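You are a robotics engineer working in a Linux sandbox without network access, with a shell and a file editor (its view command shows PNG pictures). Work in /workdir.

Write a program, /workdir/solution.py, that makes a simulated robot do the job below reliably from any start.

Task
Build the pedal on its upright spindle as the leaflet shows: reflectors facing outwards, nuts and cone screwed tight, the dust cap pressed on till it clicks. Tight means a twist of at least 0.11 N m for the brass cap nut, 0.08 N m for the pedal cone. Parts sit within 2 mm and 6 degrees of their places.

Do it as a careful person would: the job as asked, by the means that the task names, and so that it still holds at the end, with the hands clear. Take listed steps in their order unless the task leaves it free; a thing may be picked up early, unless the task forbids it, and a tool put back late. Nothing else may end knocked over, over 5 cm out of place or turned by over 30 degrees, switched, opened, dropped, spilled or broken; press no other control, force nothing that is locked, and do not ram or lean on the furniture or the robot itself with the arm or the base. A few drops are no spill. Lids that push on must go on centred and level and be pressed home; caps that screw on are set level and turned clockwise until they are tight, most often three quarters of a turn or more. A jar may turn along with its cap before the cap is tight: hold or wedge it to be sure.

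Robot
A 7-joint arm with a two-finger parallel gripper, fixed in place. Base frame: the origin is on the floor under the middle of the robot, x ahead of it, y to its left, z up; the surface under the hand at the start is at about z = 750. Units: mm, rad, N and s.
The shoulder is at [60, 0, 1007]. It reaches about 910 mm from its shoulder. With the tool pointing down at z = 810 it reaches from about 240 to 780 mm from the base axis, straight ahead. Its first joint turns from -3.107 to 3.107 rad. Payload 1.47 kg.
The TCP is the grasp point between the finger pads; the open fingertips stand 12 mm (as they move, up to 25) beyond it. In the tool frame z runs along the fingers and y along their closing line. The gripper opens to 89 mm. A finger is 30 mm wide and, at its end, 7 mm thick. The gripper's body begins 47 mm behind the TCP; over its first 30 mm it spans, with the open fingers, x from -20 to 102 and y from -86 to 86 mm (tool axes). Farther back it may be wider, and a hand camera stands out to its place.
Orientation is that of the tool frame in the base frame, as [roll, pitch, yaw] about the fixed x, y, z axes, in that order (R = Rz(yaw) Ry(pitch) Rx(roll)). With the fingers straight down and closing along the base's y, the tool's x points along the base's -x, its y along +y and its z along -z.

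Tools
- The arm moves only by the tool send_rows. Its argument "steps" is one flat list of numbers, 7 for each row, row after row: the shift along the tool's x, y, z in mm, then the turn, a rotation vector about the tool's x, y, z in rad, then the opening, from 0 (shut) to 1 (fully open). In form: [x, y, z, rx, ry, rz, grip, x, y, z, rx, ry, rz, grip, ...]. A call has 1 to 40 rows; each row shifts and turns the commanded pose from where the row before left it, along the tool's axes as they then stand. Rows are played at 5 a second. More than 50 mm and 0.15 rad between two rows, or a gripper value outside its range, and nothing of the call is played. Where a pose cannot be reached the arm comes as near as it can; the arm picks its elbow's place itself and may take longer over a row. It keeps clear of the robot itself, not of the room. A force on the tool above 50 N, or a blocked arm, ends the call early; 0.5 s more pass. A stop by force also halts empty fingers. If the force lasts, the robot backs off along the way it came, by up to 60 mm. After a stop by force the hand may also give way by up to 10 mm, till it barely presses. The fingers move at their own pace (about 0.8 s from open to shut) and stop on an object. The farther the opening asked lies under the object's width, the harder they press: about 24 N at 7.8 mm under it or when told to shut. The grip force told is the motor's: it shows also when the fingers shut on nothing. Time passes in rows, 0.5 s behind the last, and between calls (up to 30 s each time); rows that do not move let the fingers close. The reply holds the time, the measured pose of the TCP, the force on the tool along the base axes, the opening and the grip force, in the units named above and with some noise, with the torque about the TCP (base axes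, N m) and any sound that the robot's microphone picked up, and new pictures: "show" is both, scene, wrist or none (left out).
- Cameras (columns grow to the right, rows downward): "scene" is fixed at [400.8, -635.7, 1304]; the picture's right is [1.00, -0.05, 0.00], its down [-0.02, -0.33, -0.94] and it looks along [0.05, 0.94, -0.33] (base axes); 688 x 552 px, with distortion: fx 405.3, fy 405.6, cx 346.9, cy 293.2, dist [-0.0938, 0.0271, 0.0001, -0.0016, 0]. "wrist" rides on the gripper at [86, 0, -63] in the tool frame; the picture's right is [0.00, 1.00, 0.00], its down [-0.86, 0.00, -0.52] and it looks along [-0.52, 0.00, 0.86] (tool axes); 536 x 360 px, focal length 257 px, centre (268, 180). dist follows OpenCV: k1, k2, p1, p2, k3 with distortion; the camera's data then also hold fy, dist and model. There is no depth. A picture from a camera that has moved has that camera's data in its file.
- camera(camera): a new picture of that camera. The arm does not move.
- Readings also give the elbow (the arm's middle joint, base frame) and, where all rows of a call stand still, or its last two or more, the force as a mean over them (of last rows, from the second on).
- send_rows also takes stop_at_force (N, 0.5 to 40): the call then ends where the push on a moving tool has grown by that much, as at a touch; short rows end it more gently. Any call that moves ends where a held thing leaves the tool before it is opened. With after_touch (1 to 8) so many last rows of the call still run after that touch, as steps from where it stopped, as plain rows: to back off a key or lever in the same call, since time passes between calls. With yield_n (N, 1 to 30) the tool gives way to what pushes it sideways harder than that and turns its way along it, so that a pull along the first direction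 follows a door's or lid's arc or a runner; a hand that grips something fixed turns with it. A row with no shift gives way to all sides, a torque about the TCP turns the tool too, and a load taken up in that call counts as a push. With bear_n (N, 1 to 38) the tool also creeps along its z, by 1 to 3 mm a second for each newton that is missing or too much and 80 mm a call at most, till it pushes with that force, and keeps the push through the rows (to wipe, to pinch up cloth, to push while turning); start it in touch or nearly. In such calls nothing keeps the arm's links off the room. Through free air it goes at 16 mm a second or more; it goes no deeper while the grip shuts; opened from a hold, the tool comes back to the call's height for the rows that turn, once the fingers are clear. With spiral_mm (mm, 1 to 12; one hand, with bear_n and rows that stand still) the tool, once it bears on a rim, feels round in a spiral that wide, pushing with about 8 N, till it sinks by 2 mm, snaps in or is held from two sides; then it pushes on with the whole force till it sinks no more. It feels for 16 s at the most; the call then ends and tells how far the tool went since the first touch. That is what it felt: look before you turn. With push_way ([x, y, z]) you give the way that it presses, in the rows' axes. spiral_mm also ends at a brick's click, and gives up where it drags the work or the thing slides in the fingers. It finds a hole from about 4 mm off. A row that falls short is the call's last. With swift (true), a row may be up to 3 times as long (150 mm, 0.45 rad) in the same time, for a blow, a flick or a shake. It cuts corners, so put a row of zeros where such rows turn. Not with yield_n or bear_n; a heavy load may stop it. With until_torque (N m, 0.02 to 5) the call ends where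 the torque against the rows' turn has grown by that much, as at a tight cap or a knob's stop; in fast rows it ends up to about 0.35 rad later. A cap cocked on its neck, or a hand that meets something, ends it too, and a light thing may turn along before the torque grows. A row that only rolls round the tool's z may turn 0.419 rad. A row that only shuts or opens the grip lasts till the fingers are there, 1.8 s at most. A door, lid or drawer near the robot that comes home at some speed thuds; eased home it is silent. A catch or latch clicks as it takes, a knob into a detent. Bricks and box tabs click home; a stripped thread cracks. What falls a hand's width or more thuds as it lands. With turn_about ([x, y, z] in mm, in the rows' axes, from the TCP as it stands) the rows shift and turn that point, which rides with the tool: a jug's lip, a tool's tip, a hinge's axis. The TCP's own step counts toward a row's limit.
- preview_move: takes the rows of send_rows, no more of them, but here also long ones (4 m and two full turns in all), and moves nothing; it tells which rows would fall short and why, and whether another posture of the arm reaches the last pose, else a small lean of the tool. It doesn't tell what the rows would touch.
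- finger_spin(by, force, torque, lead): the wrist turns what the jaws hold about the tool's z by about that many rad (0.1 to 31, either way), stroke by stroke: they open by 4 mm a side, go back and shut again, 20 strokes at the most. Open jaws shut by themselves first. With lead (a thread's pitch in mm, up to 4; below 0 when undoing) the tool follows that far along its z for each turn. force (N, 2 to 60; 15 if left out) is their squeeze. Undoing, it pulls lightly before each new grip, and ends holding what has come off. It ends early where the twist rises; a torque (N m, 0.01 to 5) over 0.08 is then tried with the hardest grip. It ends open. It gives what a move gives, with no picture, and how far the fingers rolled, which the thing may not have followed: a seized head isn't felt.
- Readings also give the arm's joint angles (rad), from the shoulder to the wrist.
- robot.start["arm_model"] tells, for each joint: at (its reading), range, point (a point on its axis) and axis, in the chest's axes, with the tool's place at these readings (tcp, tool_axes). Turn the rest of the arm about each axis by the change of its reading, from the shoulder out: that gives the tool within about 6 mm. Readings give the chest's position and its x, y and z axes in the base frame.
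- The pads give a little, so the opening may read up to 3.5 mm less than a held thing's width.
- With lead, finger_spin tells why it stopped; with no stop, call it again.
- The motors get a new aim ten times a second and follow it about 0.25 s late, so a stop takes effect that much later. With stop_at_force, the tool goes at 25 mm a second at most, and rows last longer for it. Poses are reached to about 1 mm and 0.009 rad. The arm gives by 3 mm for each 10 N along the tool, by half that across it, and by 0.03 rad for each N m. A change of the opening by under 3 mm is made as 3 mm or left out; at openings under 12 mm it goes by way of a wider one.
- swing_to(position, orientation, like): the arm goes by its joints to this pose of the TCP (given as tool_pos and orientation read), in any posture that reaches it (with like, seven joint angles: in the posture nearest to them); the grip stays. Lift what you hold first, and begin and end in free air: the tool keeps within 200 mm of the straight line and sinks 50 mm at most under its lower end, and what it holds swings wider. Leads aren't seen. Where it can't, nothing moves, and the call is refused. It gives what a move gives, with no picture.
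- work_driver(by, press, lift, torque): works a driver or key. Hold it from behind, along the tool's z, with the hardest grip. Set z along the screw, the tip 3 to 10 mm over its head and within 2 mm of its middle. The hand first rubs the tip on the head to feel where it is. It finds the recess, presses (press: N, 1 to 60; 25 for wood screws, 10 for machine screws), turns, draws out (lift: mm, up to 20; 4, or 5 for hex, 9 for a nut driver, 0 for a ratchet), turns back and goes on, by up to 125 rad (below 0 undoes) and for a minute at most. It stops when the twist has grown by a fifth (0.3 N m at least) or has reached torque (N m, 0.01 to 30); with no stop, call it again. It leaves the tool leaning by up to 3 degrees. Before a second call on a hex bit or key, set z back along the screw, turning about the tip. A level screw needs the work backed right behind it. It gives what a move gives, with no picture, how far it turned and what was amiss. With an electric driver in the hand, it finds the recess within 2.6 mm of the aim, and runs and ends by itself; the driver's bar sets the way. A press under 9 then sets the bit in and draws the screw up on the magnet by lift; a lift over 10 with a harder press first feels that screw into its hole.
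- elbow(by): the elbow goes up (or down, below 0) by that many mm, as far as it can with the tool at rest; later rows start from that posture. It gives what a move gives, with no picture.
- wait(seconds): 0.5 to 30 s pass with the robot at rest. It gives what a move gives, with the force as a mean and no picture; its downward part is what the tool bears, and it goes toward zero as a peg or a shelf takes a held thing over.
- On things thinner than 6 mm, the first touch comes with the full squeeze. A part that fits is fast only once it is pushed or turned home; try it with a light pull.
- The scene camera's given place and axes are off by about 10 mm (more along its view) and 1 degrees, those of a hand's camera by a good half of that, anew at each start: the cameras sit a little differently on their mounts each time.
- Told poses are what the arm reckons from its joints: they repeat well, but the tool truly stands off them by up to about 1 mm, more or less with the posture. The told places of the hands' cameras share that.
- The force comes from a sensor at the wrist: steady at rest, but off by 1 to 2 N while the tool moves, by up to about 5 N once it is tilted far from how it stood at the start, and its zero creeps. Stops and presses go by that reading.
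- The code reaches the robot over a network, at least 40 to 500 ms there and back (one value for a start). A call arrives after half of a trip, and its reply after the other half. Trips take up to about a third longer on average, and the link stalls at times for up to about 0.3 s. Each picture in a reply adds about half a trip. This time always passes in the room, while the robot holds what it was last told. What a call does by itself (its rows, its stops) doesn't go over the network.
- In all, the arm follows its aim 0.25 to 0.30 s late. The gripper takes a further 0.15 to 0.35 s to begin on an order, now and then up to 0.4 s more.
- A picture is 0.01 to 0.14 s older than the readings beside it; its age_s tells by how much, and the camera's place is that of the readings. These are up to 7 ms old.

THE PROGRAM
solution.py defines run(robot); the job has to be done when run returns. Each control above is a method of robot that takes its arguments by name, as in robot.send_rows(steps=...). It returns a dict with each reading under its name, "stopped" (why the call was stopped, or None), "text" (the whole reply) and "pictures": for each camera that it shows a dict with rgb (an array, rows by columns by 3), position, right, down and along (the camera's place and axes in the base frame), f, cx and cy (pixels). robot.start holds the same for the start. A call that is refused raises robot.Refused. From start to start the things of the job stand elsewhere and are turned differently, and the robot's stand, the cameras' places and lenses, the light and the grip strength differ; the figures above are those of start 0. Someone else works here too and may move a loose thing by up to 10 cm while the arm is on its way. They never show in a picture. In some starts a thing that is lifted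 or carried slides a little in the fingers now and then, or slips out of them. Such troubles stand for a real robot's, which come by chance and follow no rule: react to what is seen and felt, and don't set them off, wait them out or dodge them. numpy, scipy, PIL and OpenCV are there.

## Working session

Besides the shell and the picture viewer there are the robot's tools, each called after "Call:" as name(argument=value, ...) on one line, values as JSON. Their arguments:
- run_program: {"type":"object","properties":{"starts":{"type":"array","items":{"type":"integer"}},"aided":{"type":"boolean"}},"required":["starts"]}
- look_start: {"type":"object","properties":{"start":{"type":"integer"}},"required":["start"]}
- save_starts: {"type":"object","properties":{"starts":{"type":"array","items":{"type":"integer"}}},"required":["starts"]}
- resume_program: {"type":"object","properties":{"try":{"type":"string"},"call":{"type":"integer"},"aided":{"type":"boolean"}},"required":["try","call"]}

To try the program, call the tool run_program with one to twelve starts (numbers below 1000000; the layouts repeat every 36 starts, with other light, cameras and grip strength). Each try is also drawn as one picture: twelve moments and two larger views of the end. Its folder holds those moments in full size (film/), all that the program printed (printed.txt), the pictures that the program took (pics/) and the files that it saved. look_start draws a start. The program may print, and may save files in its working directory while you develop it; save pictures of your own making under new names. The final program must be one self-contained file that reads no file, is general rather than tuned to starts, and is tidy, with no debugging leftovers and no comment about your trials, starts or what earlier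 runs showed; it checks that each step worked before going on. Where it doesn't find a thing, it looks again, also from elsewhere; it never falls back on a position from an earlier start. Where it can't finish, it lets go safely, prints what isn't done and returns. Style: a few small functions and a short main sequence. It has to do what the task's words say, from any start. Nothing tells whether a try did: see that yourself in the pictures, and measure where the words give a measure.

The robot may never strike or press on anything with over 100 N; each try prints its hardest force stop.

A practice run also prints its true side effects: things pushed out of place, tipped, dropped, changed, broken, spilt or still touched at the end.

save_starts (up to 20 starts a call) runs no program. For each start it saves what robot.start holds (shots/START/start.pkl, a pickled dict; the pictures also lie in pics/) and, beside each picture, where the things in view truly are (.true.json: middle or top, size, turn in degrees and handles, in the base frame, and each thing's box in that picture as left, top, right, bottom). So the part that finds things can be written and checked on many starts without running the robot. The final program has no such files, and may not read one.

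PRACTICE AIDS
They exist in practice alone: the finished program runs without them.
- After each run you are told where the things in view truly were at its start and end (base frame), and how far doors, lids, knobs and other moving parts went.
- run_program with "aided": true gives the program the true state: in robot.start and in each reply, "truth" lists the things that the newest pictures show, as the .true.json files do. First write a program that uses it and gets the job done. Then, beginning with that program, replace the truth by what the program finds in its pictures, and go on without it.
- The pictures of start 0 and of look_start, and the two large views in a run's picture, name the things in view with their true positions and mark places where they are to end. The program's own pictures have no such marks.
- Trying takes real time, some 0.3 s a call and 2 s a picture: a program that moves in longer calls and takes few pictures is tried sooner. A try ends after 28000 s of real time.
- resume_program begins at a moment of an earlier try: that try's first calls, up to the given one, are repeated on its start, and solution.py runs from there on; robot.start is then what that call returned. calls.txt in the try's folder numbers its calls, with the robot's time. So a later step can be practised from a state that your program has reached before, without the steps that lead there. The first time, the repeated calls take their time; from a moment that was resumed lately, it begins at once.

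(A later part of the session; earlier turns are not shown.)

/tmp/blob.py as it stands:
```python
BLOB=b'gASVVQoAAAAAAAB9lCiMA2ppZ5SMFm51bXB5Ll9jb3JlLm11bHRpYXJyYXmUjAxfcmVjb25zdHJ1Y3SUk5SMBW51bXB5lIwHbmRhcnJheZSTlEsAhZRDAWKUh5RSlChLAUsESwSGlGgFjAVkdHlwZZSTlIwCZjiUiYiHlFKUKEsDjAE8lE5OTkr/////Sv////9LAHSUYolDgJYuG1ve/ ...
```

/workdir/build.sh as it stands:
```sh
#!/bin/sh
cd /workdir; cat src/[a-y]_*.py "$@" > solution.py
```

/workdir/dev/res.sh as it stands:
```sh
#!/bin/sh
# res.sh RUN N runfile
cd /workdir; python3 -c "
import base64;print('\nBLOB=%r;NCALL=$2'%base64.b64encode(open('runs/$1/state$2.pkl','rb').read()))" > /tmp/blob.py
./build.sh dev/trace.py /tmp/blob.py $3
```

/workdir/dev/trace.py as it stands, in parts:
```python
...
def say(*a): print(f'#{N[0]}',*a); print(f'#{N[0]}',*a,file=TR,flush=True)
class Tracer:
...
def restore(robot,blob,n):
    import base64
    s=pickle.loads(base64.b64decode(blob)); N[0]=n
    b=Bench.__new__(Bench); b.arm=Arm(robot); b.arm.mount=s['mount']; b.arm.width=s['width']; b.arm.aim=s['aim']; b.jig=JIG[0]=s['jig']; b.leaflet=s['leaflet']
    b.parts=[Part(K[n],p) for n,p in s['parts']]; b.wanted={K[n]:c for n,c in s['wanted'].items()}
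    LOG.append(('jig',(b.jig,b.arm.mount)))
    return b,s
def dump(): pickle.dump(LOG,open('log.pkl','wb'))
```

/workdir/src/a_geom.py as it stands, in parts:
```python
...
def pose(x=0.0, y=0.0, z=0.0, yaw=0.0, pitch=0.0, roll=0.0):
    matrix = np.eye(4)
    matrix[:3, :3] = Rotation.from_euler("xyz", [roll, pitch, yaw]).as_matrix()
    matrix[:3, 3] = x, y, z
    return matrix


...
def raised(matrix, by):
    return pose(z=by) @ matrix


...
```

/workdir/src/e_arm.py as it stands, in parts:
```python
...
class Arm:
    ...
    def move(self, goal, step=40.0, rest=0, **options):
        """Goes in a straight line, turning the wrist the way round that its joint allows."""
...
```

View /workdir/pics/a.png

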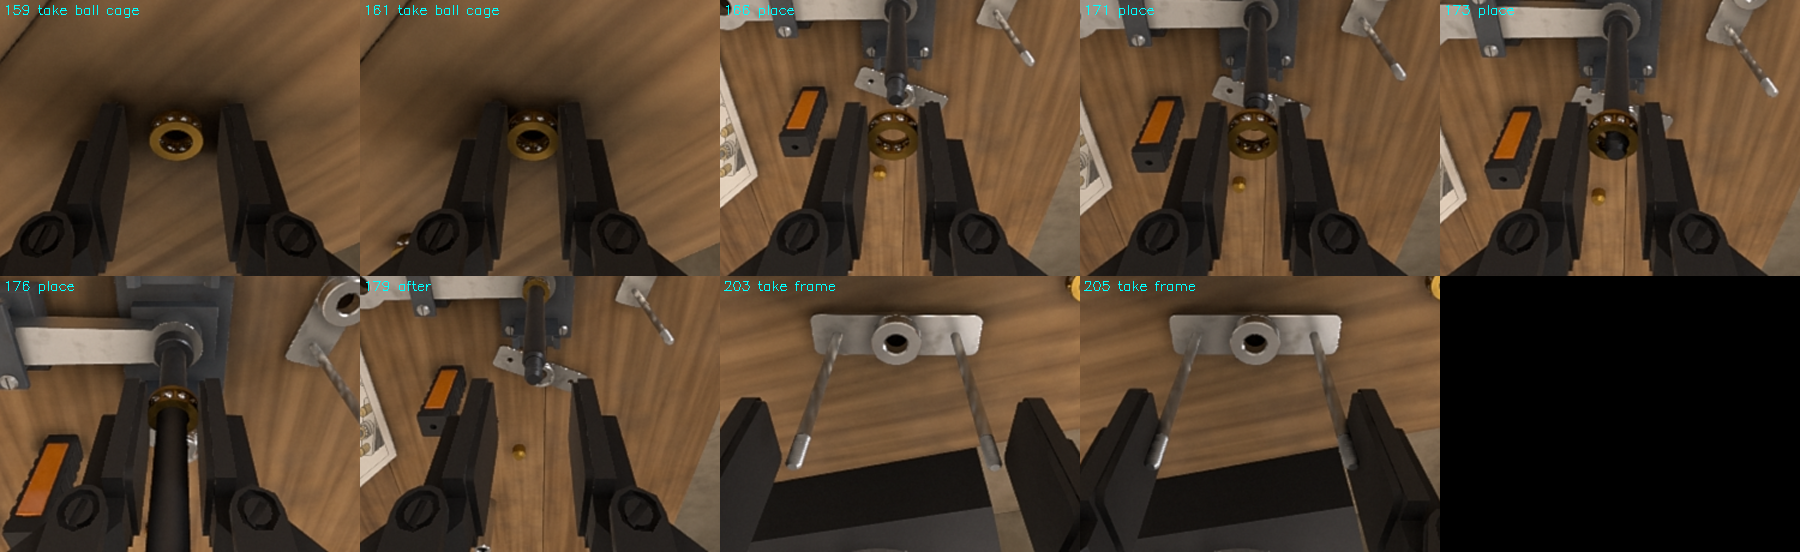

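```bash
cd /workdir && cat > dev/run_x.py <<'E'

def run(robot):
    robot=Tracer(robot); b,s=restore(robot,BLOB,205); arm=b.arm; arm.aim=arm.tool.copy(); arm.width=56.7
    try:
        for dz in (3,0,0,20,30,40,0,30,30,0):
            st=arm.move(raised(arm.aim,dz),rest=1,show='wrist'); say(dz,st,arm.reply['opening'],arm.reply['clock'],arm.reply['contact_force'])
            if st: break
    finally: dump()
E
cat dev/exp.py dev/run_x.py > /tmp/r.py; dev/res.sh 017_start6 144 /tmp/r.py; tail -3 runs/018_start6/calls.txt | cut -c1-200
```

```text
205 437.4 s send_rows
206 439.2 s send_rows
207 440.7 s send_rows
```

Call:
resume_program(try="018_start6", call=205)

```text
start 6: the program ran to its end; ended at 453 s after 10 calls; force stops 0; side effects: pedal frame is still touched; picture: runs/019_start6/film.png
truly, at the start (base frame, mm): pedal ball cage middle [359.0, -194.0, 753.0], turned 31.0 degrees; pedal frame middle [353.0, -97.0, 791.0], turned -105.0 degrees; pedal barrel middle [502.0, 226.0, 778.0], turned 173.0 degrees; rubber pedal block middle [494.0, 81.0, 783.0], turned -115.0 degrees; rubber pedal block middle [519.0, 20.0, 783.0], turned -88.0 degrees; pedal end plate middle [436.0, 13.0, 756.0], turned 156.0 degrees; pedal ball cage middle [370.0, -293.0, 753.0], turned 7.0 degrees; brass cap nut middle [462.0, -424.0, 756.0], turned -76.0 degrees; brass cap nut middle [460.0, 124.0, 756.0], turned 80.0 degrees; pedal cone middle [559.0, -113.0, 755.0], turned -148.0 degrees; pedal dust cap middle [337.0, -416.0, 766.0], turned -27.0 degrees; pedal leaflet middle [694.0, -80.0, 883.0], turned -90.0 degrees
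truly, at the end (base frame, mm): pedal ball cage middle [359.0, -194.0, 753.0], turned 31.0 degrees; pedal frame middle [354.0, -97.0, 945.0], turned -105.0 degrees; pedal barrel middle [502.0, 226.0, 778.0], turned 173.0 degrees; rubber pedal block middle [494.0, 81.0, 783.0], turned -115.0 degrees; rubber pedal block middle [519.0, 20.0, 783.0], turned -88.0 degrees; pedal end plate middle [436.0, 13.0, 756.0], turned 156.0 degrees; pedal ball cage middle [440.0, -80.0, 787.0], turned -52.0 degrees; brass cap nut middle [462.0, -424.0, 756.0], turned -76.0 degrees; brass cap nut middle [460.0, 124.0, 756.0], turned 80.0 degrees; pedal cone middle [559.0, -113.0, 755.0], turned -148.0 degrees; pedal dust cap middle [337.0, -416.0, 766.0], turned -27.0 degrees; pedal leaflet middle [694.0, -80.0, 883.0], turned -90.0 degrees
#206 3 None 66.7 438.5 [0.3, 0.3, -0.9]
#207 0 None 66.7 440.1 [0.1, 0.3, -1.0]
#208 0 None 66.7 441.7 [0.3, 0.3, -0.9]
#209 20 None 66.7 443.3 [0.2, 0.5, -0.8]
#210 30 None 66.7 444.9 [0.3, 0.5, -0.9]
#211 40 None 66.7 446.6 [0.1, 0.6, -0.8]
#212 0 None 66.7 448.2 [0.0, 0.6, -0.7]
#213 30 None 66.7 449.8 [0.2, 0.5, -0.6]
#214 30 None 66.7 451.4 [0.1, 0.6, -0.9]
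#215 0 None 66.7 453.0 [0.1, 0.6, -0.9]
```

```bash
cd /workdir && cat > dev/run_x.py <<'E'

def run(robot):
    robot=Tracer(robot); b,s=restore(robot,BLOB,215); arm=b.arm; arm.aim=arm.tool.copy(); arm.width=56.7
    try:
        for d in ((0,0,90),(0,0,-90),(0,0,120),(0,-200,0),(0,200,-120),(100,0,0),(-100,0,0),(0,0,90),(0,0,-90),(0,0,-60),(0,0,-85),(0,0,85),(0,0,60)):
            st=arm.move(pose(*d)@arm.aim,show='wrist'); say(d,st,arm.reply['opening'],arm.reply['clock'],arm.reply['contact_force'])
            if st: break
    finally: dump()
E
cat dev/exp.py dev/run_x.py > /tmp/r.py; dev/res.sh 017_start6 144 /tmp/r.py
```

```text
(no output)
```

Call:
resume_program(try="019_start6", call=215)

```text
start 6: the program ran to its end; ended at 478 s after 13 calls; force stops 0; side effects: pedal frame is still touched; picture: runs/020_start6/film.png
truly, at the start (base frame, mm): pedal ball cage middle [359.0, -194.0, 753.0], turned 31.0 degrees; pedal frame middle [353.0, -97.0, 791.0], turned -105.0 degrees; pedal barrel middle [502.0, 226.0, 778.0], turned 173.0 degrees; rubber pedal block middle [494.0, 81.0, 783.0], turned -115.0 degrees; rubber pedal block middle [519.0, 20.0, 783.0], turned -88.0 degrees; pedal end plate middle [436.0, 13.0, 756.0], turned 156.0 degrees; pedal ball cage middle [370.0, -293.0, 753.0], turned 7.0 degrees; brass cap nut middle [462.0, -424.0, 756.0], turned -76.0 degrees; brass cap nut middle [460.0, 124.0, 756.0], turned 80.0 degrees; pedal cone middle [559.0, -113.0, 755.0], turned -148.0 degrees; pedal dust cap middle [337.0, -416.0, 766.0], turned -27.0 degrees; pedal leaflet middle [694.0, -80.0, 883.0], turned -90.0 degrees
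truly, at the end (base frame, mm): pedal ball cage middle [359.0, -194.0, 753.0], turned 31.0 degrees; pedal frame middle [355.0, -96.0, 944.0], turned -105.0 degrees; pedal barrel middle [502.0, 226.0, 778.0], turned 173.0 degrees; rubber pedal block middle [494.0, 81.0, 783.0], turned -115.0 degrees; rubber pedal block middle [519.0, 20.0, 783.0], turned -88.0 degrees; pedal end plate middle [436.0, 13.0, 756.0], turned 156.0 degrees; pedal ball cage middle [440.0, -80.0, 787.0], turned -52.0 degrees; brass cap nut middle [462.0, -424.0, 756.0], turned -76.0 degrees; brass cap nut middle [460.0, 124.0, 756.0], turned 80.0 degrees; pedal cone middle [559.0, -113.0, 755.0], turned -148.0 degrees; pedal dust cap middle [337.0, -416.0, 766.0], turned -27.0 degrees; pedal leaflet middle [694.0, -80.0, 883.0], turned -90.0 degrees
#216 (0, 0, 90) None 66.7 454.7 [0.0, 0.6, -0.6]
#217 (0, 0, -90) None 66.7 456.5 [0.3, 0.3, -0.4]
#218 (0, 0, 120) None 66.7 458.5 [0.0, 0.6, -0.8]
#219 (0, -200, 0) None 66.7 460.9 [0.2, 0.7, -0.8]
#220 (0, 200, -120) None 66.7 463.4 [0.2, 0.6, -0.7]
#221 (100, 0, 0) None 66.7 465.2 [0.5, 0.6, -0.8]
#222 (-100, 0, 0) None 66.7 466.9 [0.2, 0.5, -0.5]
#223 (0, 0, 90) None 66.7 468.7 [0.3, 0.7, -0.9]
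#224 (0, 0, -90) None 66.7 470.5 [0.1, 0.5, -0.6]
#225 (0, 0, -60) None 66.7 472.1 [-0.1, 0.5, -0.9]
#226 (0, 0, -85) None 66.7 473.9 [0.1, 0.6, -0.9]
#227 (0, 0, 85) None 66.7 475.6 [0.0, 0.6, -0.9]
#228 (0, 0, 60) None 66.7 477.2 [0.0, 0.5, -0.6]
```

```bash
cd /workdir && ls && wc -l src/* dev/*.py && cat build.sh dev/res.sh && cat src/a_geom.py src/b_view.py src/c_edges.py
```

```text
build.sh
dev
lay.py
pics
runs
shots
solution.py
src
start0
   52 src/a_geom.py
  112 src/b_view.py
  125 src/c_edges.py
  123 src/d_shapes.py
  180 src/e_arm.py
  212 src/f_bench.py
   58 src/g_hand.py
   46 dev/ba.py
   59 dev/base.py
   12 dev/cal6.py
   12 dev/chroma.py
   18 dev/dims1.py
   31 dev/dims2.py
   38 dev/exp.py
   33 dev/geo.py
   46 dev/lib.py
   13 dev/mont.py
   25 dev/run_survey.py
    8 dev/run_x.py
   23 dev/t_cal.py
   16 dev/t_crop.py
   20 dev/t_det.py
    9 dev/t_find.py
   15 dev/t_fix.py
   18 dev/t_grip.py
   19 dev/t_near.py
   15 dev/t_x.py
   31 dev/trace.py
 1369 total
#!/bin/sh
cd /workdir; cat src/[a-y]_*.py "$@" > solution.py
#!/bin/sh
# res.sh RUN N runfile
cd /workdir; python3 -c "
import base64;print('\nBLOB=%r;NCALL=$2'%base64.b64encode(open('runs/$1/state$2.pkl','rb').read()))" > /tmp/blob.py
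./build.sh dev/trace.py /tmp/blob.py $3
"""Builds the rubber-block pedal on its upright spindle, guided by the wrist camera.

Lengths are in mm and angles in rad. A pose is a 4 x 4 matrix. Heights of shapes count from
their foot. The fixture's frame has its origin on the bench under the spindle, its x along the
crank toward the leaflet and its y along the pedal.
"""
from dataclasses import dataclass

import cv2
import numpy as np
from scipy.spatial.transform import Rotation

BENCH = 750.0


# ---------------------------------------------------------------- poses

def pose(x=0.0, y=0.0, z=0.0, yaw=0.0, pitch=0.0, roll=0.0):
    matrix = np.eye(4)
    matrix[:3, :3] = Rotation.from_euler("xyz", [roll, pitch, yaw]).as_matrix()
    matrix[:3, 3] = x, y, z
    return matrix


def tool_pose(point, yaw, lean=0.0):
    """The tool pointing down, its camera toward yaw and its fingers leaning that way."""
    return pose(*point, yaw, -lean, np.pi)


def raised(matrix, by):
    return pose(z=by) @ matrix


def carry(matrix, points):
    return np.asarray(points, float) @ matrix[:3, :3].T + matrix[:3, 3]


def heading(matrix):
    return np.arctan2(matrix[1, 0], matrix[0, 0])


def wrap(angle):
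    return (angle + np.pi) % (2 * np.pi) - np.pi


def ramp(value, low, high):
    return np.clip((value - low) / (high - low), 0, 1)


inverse = np.linalg.inv
norm = np.linalg.norm


# ---------------------------------------------------------------- pictures

class View:
    """A wrist picture. The mount (a shift and a turn) corrects the camera's told pose."""

    def __init__(self, reply, mount):
        picture = reply["pictures"]["wrist"]
        self.told = np.eye(4)
        axes = np.array([picture["right"], picture["down"], picture["along"]]).T
        self.told[:3, :3] = Rotation.from_matrix(axes).as_matrix()
        self.told[:3, 3] = picture["position"]
        self.focus = picture["f"]
        self.centre = np.array([picture["cx"], picture["cy"]]) - 0.5
        self.rgb = cv2.GaussianBlur(picture["rgb"].astype(np.float32), (0, 0), 0.6)
        self.tone = np.log(self.rgb + 25)
        self.maps = materials(self.rgb)
        self.clear = np.ones(self.rgb.shape[:2], np.float32)
        self.bare = self.clear.copy()
        self.remount(mount)

    def remount(self, mount):
        self.pose = self.told @ pose(*mount[:6])
        self.eye = self.pose[:3, 3]

    def project(self, points):
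        local = (points - self.eye) @ self.pose[:3, :3]
        return local[..., :2] / np.maximum(local[..., 2:], 1.0) * self.focus + self.centre

    def hide(self, body, behind=False):
        """Marks what a convex body covers as unseen, or as no bare bench if it stands behind."""
        hull = cv2.convexHull(np.clip(self.project(body), -9999, 9999).astype(np.int32))
        for mask in (self.bare,) if behind else (self.bare, self.clear):
            cv2.fillConvexPoly(mask, hull, 0.0)


def sample(image, pixels):
    pixels = np.clip(pixels, -9999, 9999).astype(np.float32)
    return cv2.remap(image, pixels[..., 0], pixels[..., 1], cv2.INTER_LINEAR)


def materials(rgb):
    """How much each pixel looks like each material, judged against the bench's wood."""
    red, green, blue = np.log(rgb + 6).transpose(2, 0, 1)
    warm, yellow = red - green, green - blue
    wood = (warm + yellow > 0.45) & (warm > 0.12) & (green > 3.8)
    if wood.sum() < 100:
        wood[:] = True
    warm, yellow, light = (m - np.median(m[wood]) for m in (warm, yellow, green))
    grey = ramp(-warm - yellow, 0.1, 0.3)
    dim = ramp(-light, 0.2, 0.55)
    orange = ramp(warm, 0.1, 0.25) * ramp(yellow, 0.05, 0.2)
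    brass = ramp(yellow - warm, 0.08, 0.25) * (1 - orange)
    dark = np.maximum(grey * dim, ramp(-light, 0.9, 1.3))
    maps = dict(steel=grey * (1 - dim), dark=dark, brass=brass, orange=orange, metal=grey,
                rubber=np.maximum(dark, orange), hole=ramp(-light, 0.3, 0.9), light=ramp(light, -0.45, -0.05),
                shade=ramp(-light, -0.2, 0.3),
                wood=1 - np.maximum.reduce([grey, dark, brass, orange]))
    return {name: image.astype(np.float32) for name, image in maps.items()}


def plan_of(views, material, points):
    """The views' mean of a material at these points; nearer views count for more."""
    total, weight = 0.0, 1e-9
    for view in views:
        pixels = view.project(points)
        share = sample(view.bare, pixels) * (100 / norm(points - view.eye, axis=-1)) ** 3
        total = total + share * sample(view.maps[material], pixels)
        weight = weight + share
    return np.where(weight > 1e-6, total / weight, 0.3).astype(np.float32)


def match(views, patches, centre, half_x, half_y, cell, yaws):
    """Scores a pattern of material patches all over a rectangle of the bench round a pose.

    Returns the scores and poses of the peaks, the best first.
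    """
    border = max(size for _, _, size, _ in patches)
    x, y = np.meshgrid(*(np.arange(-half - border, half + border, cell) for half in (half_x, half_y)))
    plans = [plan_of(views, material, carry(centre, np.dstack([x, y, np.full(x.shape, z)])))
             for material, z, _, _ in patches]
    best, best_yaw = np.zeros(x.shape, np.float32), np.zeros(x.shape)
    for yaw in yaws:
        means = []
        for plan, (_, _, size, inside) in zip(plans, patches):
            line = np.arange(-round(size / cell), round(size / cell) + 1) * cell
            a, b = np.meshgrid(line, line)
            mask = inside(a * np.cos(yaw) + b * np.sin(yaw), b * np.cos(yaw) - a * np.sin(yaw))
            means.append(cv2.filter2D(plan, -1, mask.astype(np.float32) / mask.sum()))
        score = 1 / np.mean(1 / np.maximum(means, 0.01), axis=0)
        best_yaw[score > best] = yaw
        best = np.maximum(best, score)
    best[(abs(x) > half_x) | (abs(y) > half_y)] = 0
    peaks = (best == cv2.dilate(best, np.ones((2 * round(8 / cell) + 1,) * 2))) & (best > 0.35)
    found = [(score, centre @ pose(a, b, 0, yaw)) for score, a, b, yaw
             in zip(best[peaks], x[peaks], y[peaks], best_yaw[peaks])]
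    return sorted(found, key=lambda item: -item[0])


def ring(material, z, inner, outer, at=0.0):
    """A patch: a ring, or a pair of rings at either side."""
    return (material, z, abs(at) + outer,
            lambda x, y: abs(np.hypot(abs(x) - at, y) - (outer + inner) / 2) <= (outer - inner) / 2)


def band(material, z, half_x, half_y, width=np.inf, at=0.0):
    """A patch: a rectangle, or a band of that width along its inside."""
    def inside(x, y):
        depth = np.minimum(half_x - abs(x - at), half_y - abs(y))
        return (depth >= 0) & (depth <= width)
    return material, z, np.hypot(half_x + abs(at), half_y), inside


# ---------------------------------------------------------------- fitting edges
# A shape is an array of edge points: x, y, z, outward x, outward y, sort, shade. Shade is 1
# where the inside is the brighter side, -1 where it is the darker, 0 where that varies.

ALWAYS, FAR_SIDE, UPRIGHT, NEAR_SIDE = range(4)


def rim(radius, z, shade=0, at=(0, 0), sort=ALWAYS):
    turn = np.linspace(0, 2 * np.pi, max(16, round(5 * radius)), endpoint=False)
    return np.array([[at[0] + radius * c, at[1] + radius * s, z, c, s, sort, shade]
                     for c, s in zip(np.cos(turn), np.sin(turn))])


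def edge(start, end, z, shade=0, sort=ALWAYS):
    """A straight edge with the inside on its left."""
    along = np.subtract(end, start)
    out = along[1] / norm(along), -along[0] / norm(along)
    return np.array([[*point, z, *out, sort, shade]
                     for point in np.linspace(start, end, round(norm(along) / 1.5))])


def post(radius, low, high, shade=0, at=(0, 0)):
    """The two outlines of an upright cylinder."""
    return np.array([[*at, z, side * radius, 0, UPRIGHT, shade]
                     for z in np.arange(low, high, 1.5) for side in (-1, 1)])


def both_ends(*shapes):
    """The shapes together with their copies after half a turn."""
    shape = np.vstack(shapes)
    return np.vstack([shape, shape * [-1, -1, 1, -1, -1, 1, 1]])


def outline(view, shape, place):
    """Where a placed shape's edge points fall in a view, their normals, and which show."""
    points, out, sort = shape[:, :3].copy(), shape[:, 3:5].copy(), shape[:, 5]
    to_eye = carry(inverse(place), view.eye)[:2] - points[:, :2]
    distance = norm(to_eye, axis=1, keepdims=True)
    to_eye /= distance
    along = np.c_[-out[:, 1], out[:, 0], np.zeros(len(out))]
    up = sort == UPRIGHT
    radius = out[up, :1]
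    slant = np.minimum(abs(radius) / distance[up], 1)
    out[up] = (np.sign(radius) * np.sqrt(1 - slant ** 2) * to_eye[up, ::-1] * [-1, 1]
               + slant * to_eye[up])
    points[up, :2] += out[up] * abs(radius)
    along[up] = 0, 0, 1
    pixels, ahead, outside = (view.project(carry(place, points + 0.2 * shift))
                              for shift in (0, along, np.c_[out, np.zeros(len(out))]))
    normal = (ahead - pixels)[:, ::-1] * [-1, 1]
    normal *= np.sign(((outside - pixels) * normal).sum(1, keepdims=True))
    normal /= norm(normal, axis=1, keepdims=True) + 1e-9
    shows = sort != np.where((out * to_eye).sum(1) < 0, NEAR_SIDE, FAR_SIDE)
    return pixels, normal, shows & (sample(view.clear, pixels[None])[0] > 0.99)


def contrast(view, pixels, normal, shade, offsets):
    """The strength of an edge across each point, at these offsets along its normal."""
    spots = pixels[:, None] + offsets[None, :, None] * normal[:, None]
    step = sample(view.tone, spots - 0.5 * normal[:, None]) - sample(
        view.tone, spots + 0.5 * normal[:, None])
    return norm(step, axis=2) * (step.sum(2) * shade[:, None] >= 0)


def snap(view, shape, place, reach):
    """Finds the picture's edge within reach of each edge point of the shape."""
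    pixels, normal, shows = outline(view, shape, place)
    offsets = np.arange(-reach, reach + 0.1, 0.25)
    strength = contrast(view, pixels, normal, shape[:, 6], offsets)
    peak = np.zeros(strength.shape, bool)
    peak[:, 1:-1] = (strength[:, 1:-1] >= strength[:, :-2]) & (strength[:, 1:-1] > strength[:, 2:])
    best = np.argmax(peak * strength * np.exp(-0.7 * (offsets / reach) ** 2), axis=1)
    rows = np.arange(len(best))
    weight = ramp(strength[rows, best], 0.04, 0.2) * peak[rows, best] * shows
    near = np.maximum(strength - 0.7 * strength[rows, best, None], 0)
    near *= abs(offsets - offsets[best, None]) <= 1
    offset = (near * offsets).sum(1) / (near.sum(1) + 1e-9)
    return pixels + offset[:, None] * normal, normal, weight, shows


def nudge(view, shape, place, span):
    """The level shift of a placed shape, within span, that lays it best on a view's edges."""
    line = np.linspace(-span, span, 21)
    shifts = np.array([(x, y, 0) for x in line for y in line])
    pixels, normal, shows = outline(view, shape, place)
    points = carry(place, shape[:, :3])
    spots = pixels + view.project(points + shifts[:, None]) - view.project(points)
    step = sample(view.tone, spots - normal) - sample(view.tone, spots + normal)
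    strength = np.minimum(norm(step, axis=2), 0.6) * (step.sum(2) * shape[:, 6] >= 0)
    return pose(*shifts[np.argmax(strength @ shows)]) @ place


def fit(views, shape, place, start, spread, span=0, reaches=(3.5, 2.5, 1.5, 1.5)):
    """Tunes the values behind place(values, view) till the shape lies on the pictures' edges.

    Spread tells how far each value is expected to be off, span how far off each view may show
    the shape at first. Returns the values, and the share of the edge points that agree with them.
    """
    start, spread = np.array(start, float), np.array(spread, float)
    scaled = np.zeros(len(start))

    def misfit(scaled):
        values = start + scaled * spread
        return np.concatenate([
            ((outline(view, shape, place(values, view))[0] - found) * normal).sum(1)
            for view, (found, normal, _, _) in zip(views, marks)])

    for reach in reaches:
        marks = []
        for view in views:
            guess = place(start + scaled * spread, view)
            marks.append(snap(view, shape, nudge(view, shape, guess, span) if span else guess, reach))
        weight = np.concatenate([mark[2] for mark in marks])
        error = misfit(scaled)
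        slope = np.array([(misfit(scaled + 1e-3 * unit) - error) / 1e-3
                          for unit in np.eye(len(start))]).T
        change = np.zeros(len(start))
        for scale in np.geomspace(reach + span, 0.25 * reach, 8):
            trust = weight / (1 + ((error + slope @ change) / scale) ** 2)
            change = -np.linalg.solve(slope.T * trust @ slope + np.eye(len(start)),
                                      slope.T @ (trust * error) + scaled)
        scaled, span = scaled + change, 0
    agree = (weight > 0.3) & (abs(misfit(scaled)) < 0.7)
    return start + scaled * spread, agree.sum() / max(sum(mark[3].sum() for mark in marks), 12)
```

```bash
cd /workdir && cat src/d_shapes.py src/e_arm.py
```

```text
# ---------------------------------------------------------------- the fixture and the parts

def solid(half_x, half_y, top, x=0.0, y=0.0, rounded=False):
    """Points all over a box, or a cylinder, that stands on the bench."""
    axes = [np.linspace(-half, half, int(half / 2.5) + 2) for half in (half_x, half_y, top / 2)]
    points = np.stack(np.meshgrid(*axes), axis=-1).reshape(-1, 3)
    points = points[(abs(points) > np.array([half_x, half_y, top / 2]) - 0.1).any(1)]
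    if rounded:
        points[:, :2] /= np.maximum(norm(points[:, :2], axis=1, keepdims=True) / half_x, 1)
    return points + [x, y, top / 2]


def column(radius, top, x=0.0):
    return solid(radius, radius, top, x, rounded=True)


SPINDLE_TOP = 133.0
ROD_AT = 31.0

EYE = rim(19.35, 26, at=(128, 0))
JIG_EDGES = np.vstack([
    both_ends(edge((30, 14), (30, 53), 5, -1, FAR_SIDE), edge((30, -53), (30, -14), 5, -1, FAR_SIDE),
              edge((27, 56.5), (-27, 56.5), 5, -1, FAR_SIDE),
              rim(3.9, 7.8, 1, (22, 48)), rim(3.9, 7.8, 1, (22, -48))),
    edge((35, -10.26), (70, -11.2), 26), edge((70, 11.2), (35, 10.26), 26),
    EYE[EYE[:, 3] > -0.7], rim(7.3, 26, -1, (128, 0)),
    rim(4.3, 30.7, 1, (83.1, 18.1)), rim(4.3, 30.7, 1, (83.1, -18.1))])
SPINDLE_EDGES = np.vstack([post(5.08, 75, 119, -1), rim(3.75, 132.8, -1, sort=FAR_SIDE)])
JIG_PATCHES = [
    band("metal", 10, 26, 52, 14), band("shade", 10, 26, 52, 14), band("wood", 5, 44, 70, 7),
    band("steel", 26, 20, 7, at=50), band("shade", 30, 6, 12, at=83),
    ("steel", 26, 148, lambda x, y: abs(np.hypot(x - 128, y) - 13) < 4),
    ("wood", 10, 135, lambda x, y: (abs(x - 80) < 38) & (abs(abs(y) - 45) < 18))]
JIG_SOLIDS = [solid(30, 56.5, 8), solid(17, 46, 42), column(5, SPINDLE_TOP),
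              solid(60, 12, 26, 60), solid(13, 25, 33, 83), column(19.5, 26, 128)]
LEAFLET_PATCHES = [
    band("steel", 20, 6, 200, at=10), band("wood", 0, 6, 200, at=-10),
    ("steel", 15, 210, lambda x, y: (abs(x - 8) < 6) & (abs(abs(y) - 200) < 8)),
    ("wood", 0, 230, lambda x, y: (abs(x) < 6) & (abs(abs(y) - 220) < 8))]
LEAFLET_SOLID = np.array([
    (x, y, z) for z in np.arange(0, 270, 7.5) for x in np.linspace(0.51 * z, 193 - 0.22 * z, 20)
    for y in (np.linspace(-210, 210, 57) if x == 0.51 * z else (-210, 210))])
PEDAL_SOLID = solid(13, 45, 125)


@dataclass
class Handle:
    """Where fingers take a part: the fingertips' height, and the tool's yaws (all if round)."""
    width: float
    z: float
    yaws: tuple = tuple(np.radians(np.arange(0, 360, 15)))
    x: float = 0.0


@dataclass(eq=False)
class Kind:
    """A kind of part. It is fitted by its first handle; the others serve to shift it."""
    name: str
    handles: list
    solid: np.ndarray
    edges: np.ndarray
    patches: list
    turns: tuple = (0.0,)
    lacks: np.ndarray = None


def plate_edges(top):
    return both_ends(edge((44.25, -8), (44.25, 8), top), edge((40, 12.33), (16, 12.33), top),
                     edge((-16, 12.33), (-40, 12.33), top))


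HALF_TURN = tuple(np.radians(np.arange(0, 180, 4)))
ROD_EDGES = both_ends(post(2.35, 25, 78, 0, (ROD_AT, 0))[::3])
BAR_PATCHES = [band("metal", 4, 19, 10, at=23), band("metal", 4, 19, 10, at=-23),
               ("wood", 2, 50, lambda x, y: (abs(x) < 44) & (abs(y - 19) < 3)),
               ("wood", 2, 50, lambda x, y: (abs(x) < 44) & (abs(y + 19) < 3)),
               ("wood", 2, 56, lambda x, y: (abs(abs(x) - 51) < 3) & (abs(y) < 12))]
CAGE = Kind(
    "ball cage", [Handle(19.1, 1.5)], column(9.6, 7),
    np.vstack([rim(9.56, 7), rim(5.76, 7)]),
    [ring("brass", 6.5, 6.2, 9), ring("shade", 6, 0, 3.5), ring("light", 7, 6.2, 8.5),
     ring("wood", 4, 14, 17)])
FRAME = Kind(
    "frame", [Handle(66.7, 60, (np.pi / 2, -np.pi / 2)), Handle(25, 2, (0, np.pi)),
              Handle(4.7, 50, x=ROD_AT), Handle(4.7, 50, x=-ROD_AT)],
    np.vstack([solid(44.3, 12.3, 4), column(12.6, 12),
               column(2.4, 83, ROD_AT), column(2.4, 83, -ROD_AT)]),
    np.vstack([plate_edges(3.3), rim(5.3, 12.2, -1), rim(12.65, 12.2, sort=FAR_SIDE), ROD_EDGES]),
    BAR_PATCHES, HALF_TURN)
BARREL = Kind(
    "barrel", [Handle(19, 35)], column(9.5, 57),
    np.vstack([rim(9.52, 56.8), rim(5.5, 55.3, -1)]),
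    [ring("steel", 56.8, 6.5, 9), ring("hole", 56, 0, 3.5), ring("wood", 56.8, 12.5, 16)])
BLOCK = Kind(
    "rubber block", [Handle(24, 44, (0, np.pi)), Handle(23, 40, (np.pi / 2, -np.pi / 2))],
    solid(12, 12, 66),
    np.vstack([rim(2.6, 65.9, -1), both_ends(edge((11, -8), (11, 8), 65.9),
                                             edge((8, 11), (-8, 11), 65.9))]),
    [band("dark", 65.9, 10, 10), band("rubber", 35, 10, 10), band("rubber", 5, 9, 9),
     band("wood", 65.9, 19, 19, 4)], HALF_TURN[:23])
PLATE = Kind(
    "end plate", [Handle(24.8, 1.2, (0, np.pi)), Handle(24.8, 5.5)],
    np.vstack([solid(44.3, 12.4, 4), column(12.4, 12)]),
    np.vstack([plate_edges(3.5), both_ends(rim(2.3, 3.5, -1, (ROD_AT, 0))), rim(5.3, 8.8, -1),
               rim(12.4, 12.2, sort=FAR_SIDE)]),
    BAR_PATCHES, HALF_TURN, ROD_EDGES)
NUT = Kind(
    "cap nut", [Handle(14.5, 2.5)], column(7.3, 13),
    np.vstack([rim(4.75, 13.1), post(7.27, 1, 9), rim(7.27, 9.3, sort=FAR_SIDE),
               rim(7.27, 0, sort=NEAR_SIDE)]),
    [ring("light", 13, 0, 3), ring("brass", 9, 2, 6.3), ring("wood", 5, 10.5, 13)])
CONE = Kind(
    "cone", [Handle(19, 2.5)], column(9.5, 11),
    np.vstack([rim(9.3, 10.2, sort=FAR_SIDE), rim(3.85, 10.2, -1), rim(9.3, 0, -1, sort=NEAR_SIDE)]),
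    [ring("metal", 10.5, 4.5, 8.5), ring("hole", 10, 0, 2.5), ring("shade", 10.5, 4.5, 8.5),
     ring("wood", 6, 13.5, 17)])
CAP = Kind(
    "dust cap", [Handle(30.6, 14)], column(15.3, 32),
    rim(14.7, 27.9),
    [ring("steel", 30, 0, 6), ring("steel", 29, 6, 13), ring("wood", 28, 19, 23)])
KIT = {FRAME: 1, PLATE: 1, BLOCK: 2, CAP: 1, BARREL: 1, CAGE: 2, NUT: 2, CONE: 1}

# ---------------------------------------------------------------- the arm

FULL_WIDTH = 88.8
SHOULDER = np.array([60.0, 0.0, 1007.0])
LONGEST = 640.0
CAMERA = np.array([86.0, 0.0, -63.0])


class Trouble(Exception):
    """A step that did not work."""


def tip_of(width):
    """How far the fingertips stand beyond the TCP at this opening."""
    return np.sqrt(55 ** 2 - (width / 2 - 9) ** 2) - 30


def bearing(point):
    return np.arctan2(point[1] - SHOULDER[1], point[0] - SHOULDER[0])


def twist_of(tool):
    """The wrist's turn in this pose, from where the camera is on the far side."""
    return wrap(np.arctan2(tool[0, 1], -tool[1, 1]) - bearing(tool[:3, 3] - 247 * tool[:3, 2]))


def lean_of(tool):
    return np.arctan2(tool[2, 0], -tool[2, 2])


def stretch_of(tool):
    """How far the wrist is from the shoulder in this pose."""
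    flange = tool[:3, 3] - 247 * tool[:3, 2] - SHOULDER
    axial = flange @ tool[:3, 2]
    return np.hypot(np.sqrt(flange @ flange - axial ** 2) - 76, axial)


def in_reach(tool):
    return 150 < stretch_of(tool) < LONGEST and abs(twist_of(tool)) < 2.6


def within_reach(tool):
    """The pose, drawn toward the robot as far as it takes to be reached."""
    for _ in range(60):
        if stretch_of(tool) > LONGEST:
            tool = pose(*(pose(yaw=bearing(tool[:3, 3]))[:2, 0] * -5)) @ tool
    return tool


def overhead(point, height, yaw):
    """The tool's pose with the camera at that height, looking steeply down at a point."""
    for lean in (0.25, 0.1, 0, 0.45, 0.65):
        back = height * np.tan(0.35 - lean)
        eye = point[0] + back * np.cos(yaw), point[1] + back * np.sin(yaw), BENCH + height
        tool = tool_pose(eye, yaw, lean) @ pose(*-CAMERA)
        cramped = norm((tool[:3, 3] - 247 * tool[:3, 2] - SHOULDER)[:2]) < 330
        if in_reach(tool) and not (cramped and lean in (0.25, 0.1)):
            break
    return within_reach(tool)


def clearance(tool, width, points):
    """The least distance from the hand, with its fingers that far apart, to these points."""
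    half, tip = width / 2, tip_of(width)
    boxes = np.array([
        (-15, 15, half, half + 7, tip - 8, tip), (-15, 15, half, half + 14, tip - 48, tip - 8),
        (-12, 12, half, half + 32, tip - 58, tip - 45), (-10, 10, 0, half + 48, -90, min(tip - 58, -47)),
        (-10, 10, half, half + 48, -50, tip - 58), (-25, 25, 0, 52, -80, -47),
        (-40, 40, 0, 52, -330, -80), (30, 104, 0, 16, -120, -58), (-58, -30, 0, 18, -118, -78)])
    local = carry(inverse(tool), points)
    local = local[norm(local[:, :2], axis=1) < 135, None]
    local[..., 1] = abs(local[..., 1])
    gaps = np.maximum(np.maximum(boxes[:, ::2] - local, local - boxes[:, 1::2]), 0)
    return norm(gaps, axis=2).min(initial=30)


class Arm:
    """Moves the tool to poses in the base frame, and keeps track of the commanded one."""

    def __init__(self, robot):
        self.robot = robot
        self.mount = np.zeros(6)
        self.width = FULL_WIDTH
        self.note(robot.start)

    def note(self, reply):
        self.reply = reply
        self.tool = pose(*reply["tool_pos"], *reply["orientation"][::-1])
        self.aim = self.tool.copy()
        return reply

    def play(self, poses, widths=None, **options):
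        """Sends one row for each pose. Returns why the call was stopped, or None."""
        path = [self.aim, *poses]
        widths = widths or [self.width] * len(poses)
        steps = []
        for last, this, width in zip(path, poses, widths):
            row = inverse(last) @ this
            steps += [*row[:3, 3], *Rotation.from_matrix(row[:3, :3]).as_rotvec(),
                      width / FULL_WIDTH]
        self.width = widths[-1]
        stopped = self.note(self.robot.send_rows(steps=np.round(steps, 6).tolist(), **options))["stopped"]
        aim = path[-1].copy()
        if stopped:
            way = aim[:3, 3] - path[0][:3, 3]
            aim[:3, 3] += way * ((self.tool - aim)[:3, 3] @ way) / (way @ way + 1e-9)
        turn = Rotation.from_matrix(aim[:3, :3].T @ self.tool[:3, :3]).magnitude()
        if norm((self.tool - aim)[:3, 3]) < 2 and turn < 0.012:
            self.aim = aim + 0.25 * (self.tool - aim) * [0, 0, 0, 1]
        return stopped

    def move(self, goal, step=40.0, rest=0, **options):
        """Goes in a straight line, turning the wrist the way round that its joint allows."""
        start = self.aim
        turn = twist_of(goal) - twist_of(start) + wrap(bearing(goal[:3, 3]) - bearing(start[:3, 3]))
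        direct = Rotation.from_matrix(goal[:3, :3] @ start[:3, :3].T).as_rotvec()
        turn = direct[2] + 2 * np.pi * np.round((turn - direct[2]) / (2 * np.pi))
        rest_turn = Rotation.from_matrix((pose(yaw=turn) @ start)[:3, :3].T @ goal[:3, :3]).as_rotvec()
        way = (goal - start)[:3, 3]
        count = int(max(norm(way) / step, (abs(turn) + norm(rest_turn)) / 0.145)) + 1
        poses = []
        for share in np.arange(1, count + 1) / count:
            between = pose(yaw=share * turn) @ start
            between[:3, :3] = between[:3, :3] @ Rotation.from_rotvec(share * rest_turn).as_matrix()
            between[:3, 3] = start[:3, 3] + share * way
            poses.append(between)
        poses += [goal] * rest
        while len(poses) > 40:
            stopped = self.play(poses[:36], **{k: v for k, v in options.items() if k != "show"})
            if stopped:
                return stopped
            poses = poses[36:]
        return self.play(poses, **options)

    def go(self, goal, **options):
        """A move through free air."""
        stopped = self.move(goal, **options)
        if stopped:
            raise Trouble(f"the arm was stopped: {stopped}")

    def settle(self, goal):
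        """Comes straight down on a pose, and tries again till the tool is truly there."""
        offset = np.zeros(3)
        for _ in range(4):
            self.go(pose(*offset) @ goal, rest=1)
            error = (goal - self.tool)[:3, 3]
            if norm(error[:2]) < 0.3:
                break
            offset[:2] = np.clip(offset[:2] + 0.7 * error[:2], -0.8, 0.8)
            self.go(pose(*offset) @ raised(goal, 4))

    def grip(self, width):
        self.play([self.aim] * 4, [width] * 4)
        return self.reply["opening"]

    def look(self, goal=None):
        """Goes to the pose, comes to rest and takes a wrist picture."""
        self.go(self.aim if goal is None else goal, rest=1, show="wrist")
        view = View(self.reply, self.mount)
        view.tool = self.tool
        half = self.reply["opening"] / 2
        tip = tip_of(2 * half)
        for side in (-1, 1):
            view.hide(carry(self.tool, [(x, side * y, z) for x in (-16, 16) for y, z in (
                (half + 1, tip + 1), (half + 9, tip + 1), (half + 1, -45), (half + 20, -45))]))
        return view

    def straighten(self):
        """Brings the elbow back over the line from the shoulder to the wrist."""
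        joints = self.reply["joint angles"]
        if abs(joints[2]) > 0.3:
            like = [bearing(self.tool[:3, 3]), joints[1], 0, joints[3], 0, joints[5],
                    -twist_of(self.tool)]
            try:
                self.note(self.robot.swing_to(position=self.reply["tool_pos"],
                                              orientation=self.reply["orientation"],
                                              like=[float(angle) for angle in like]))
            except self.robot.Refused:
                pass
```

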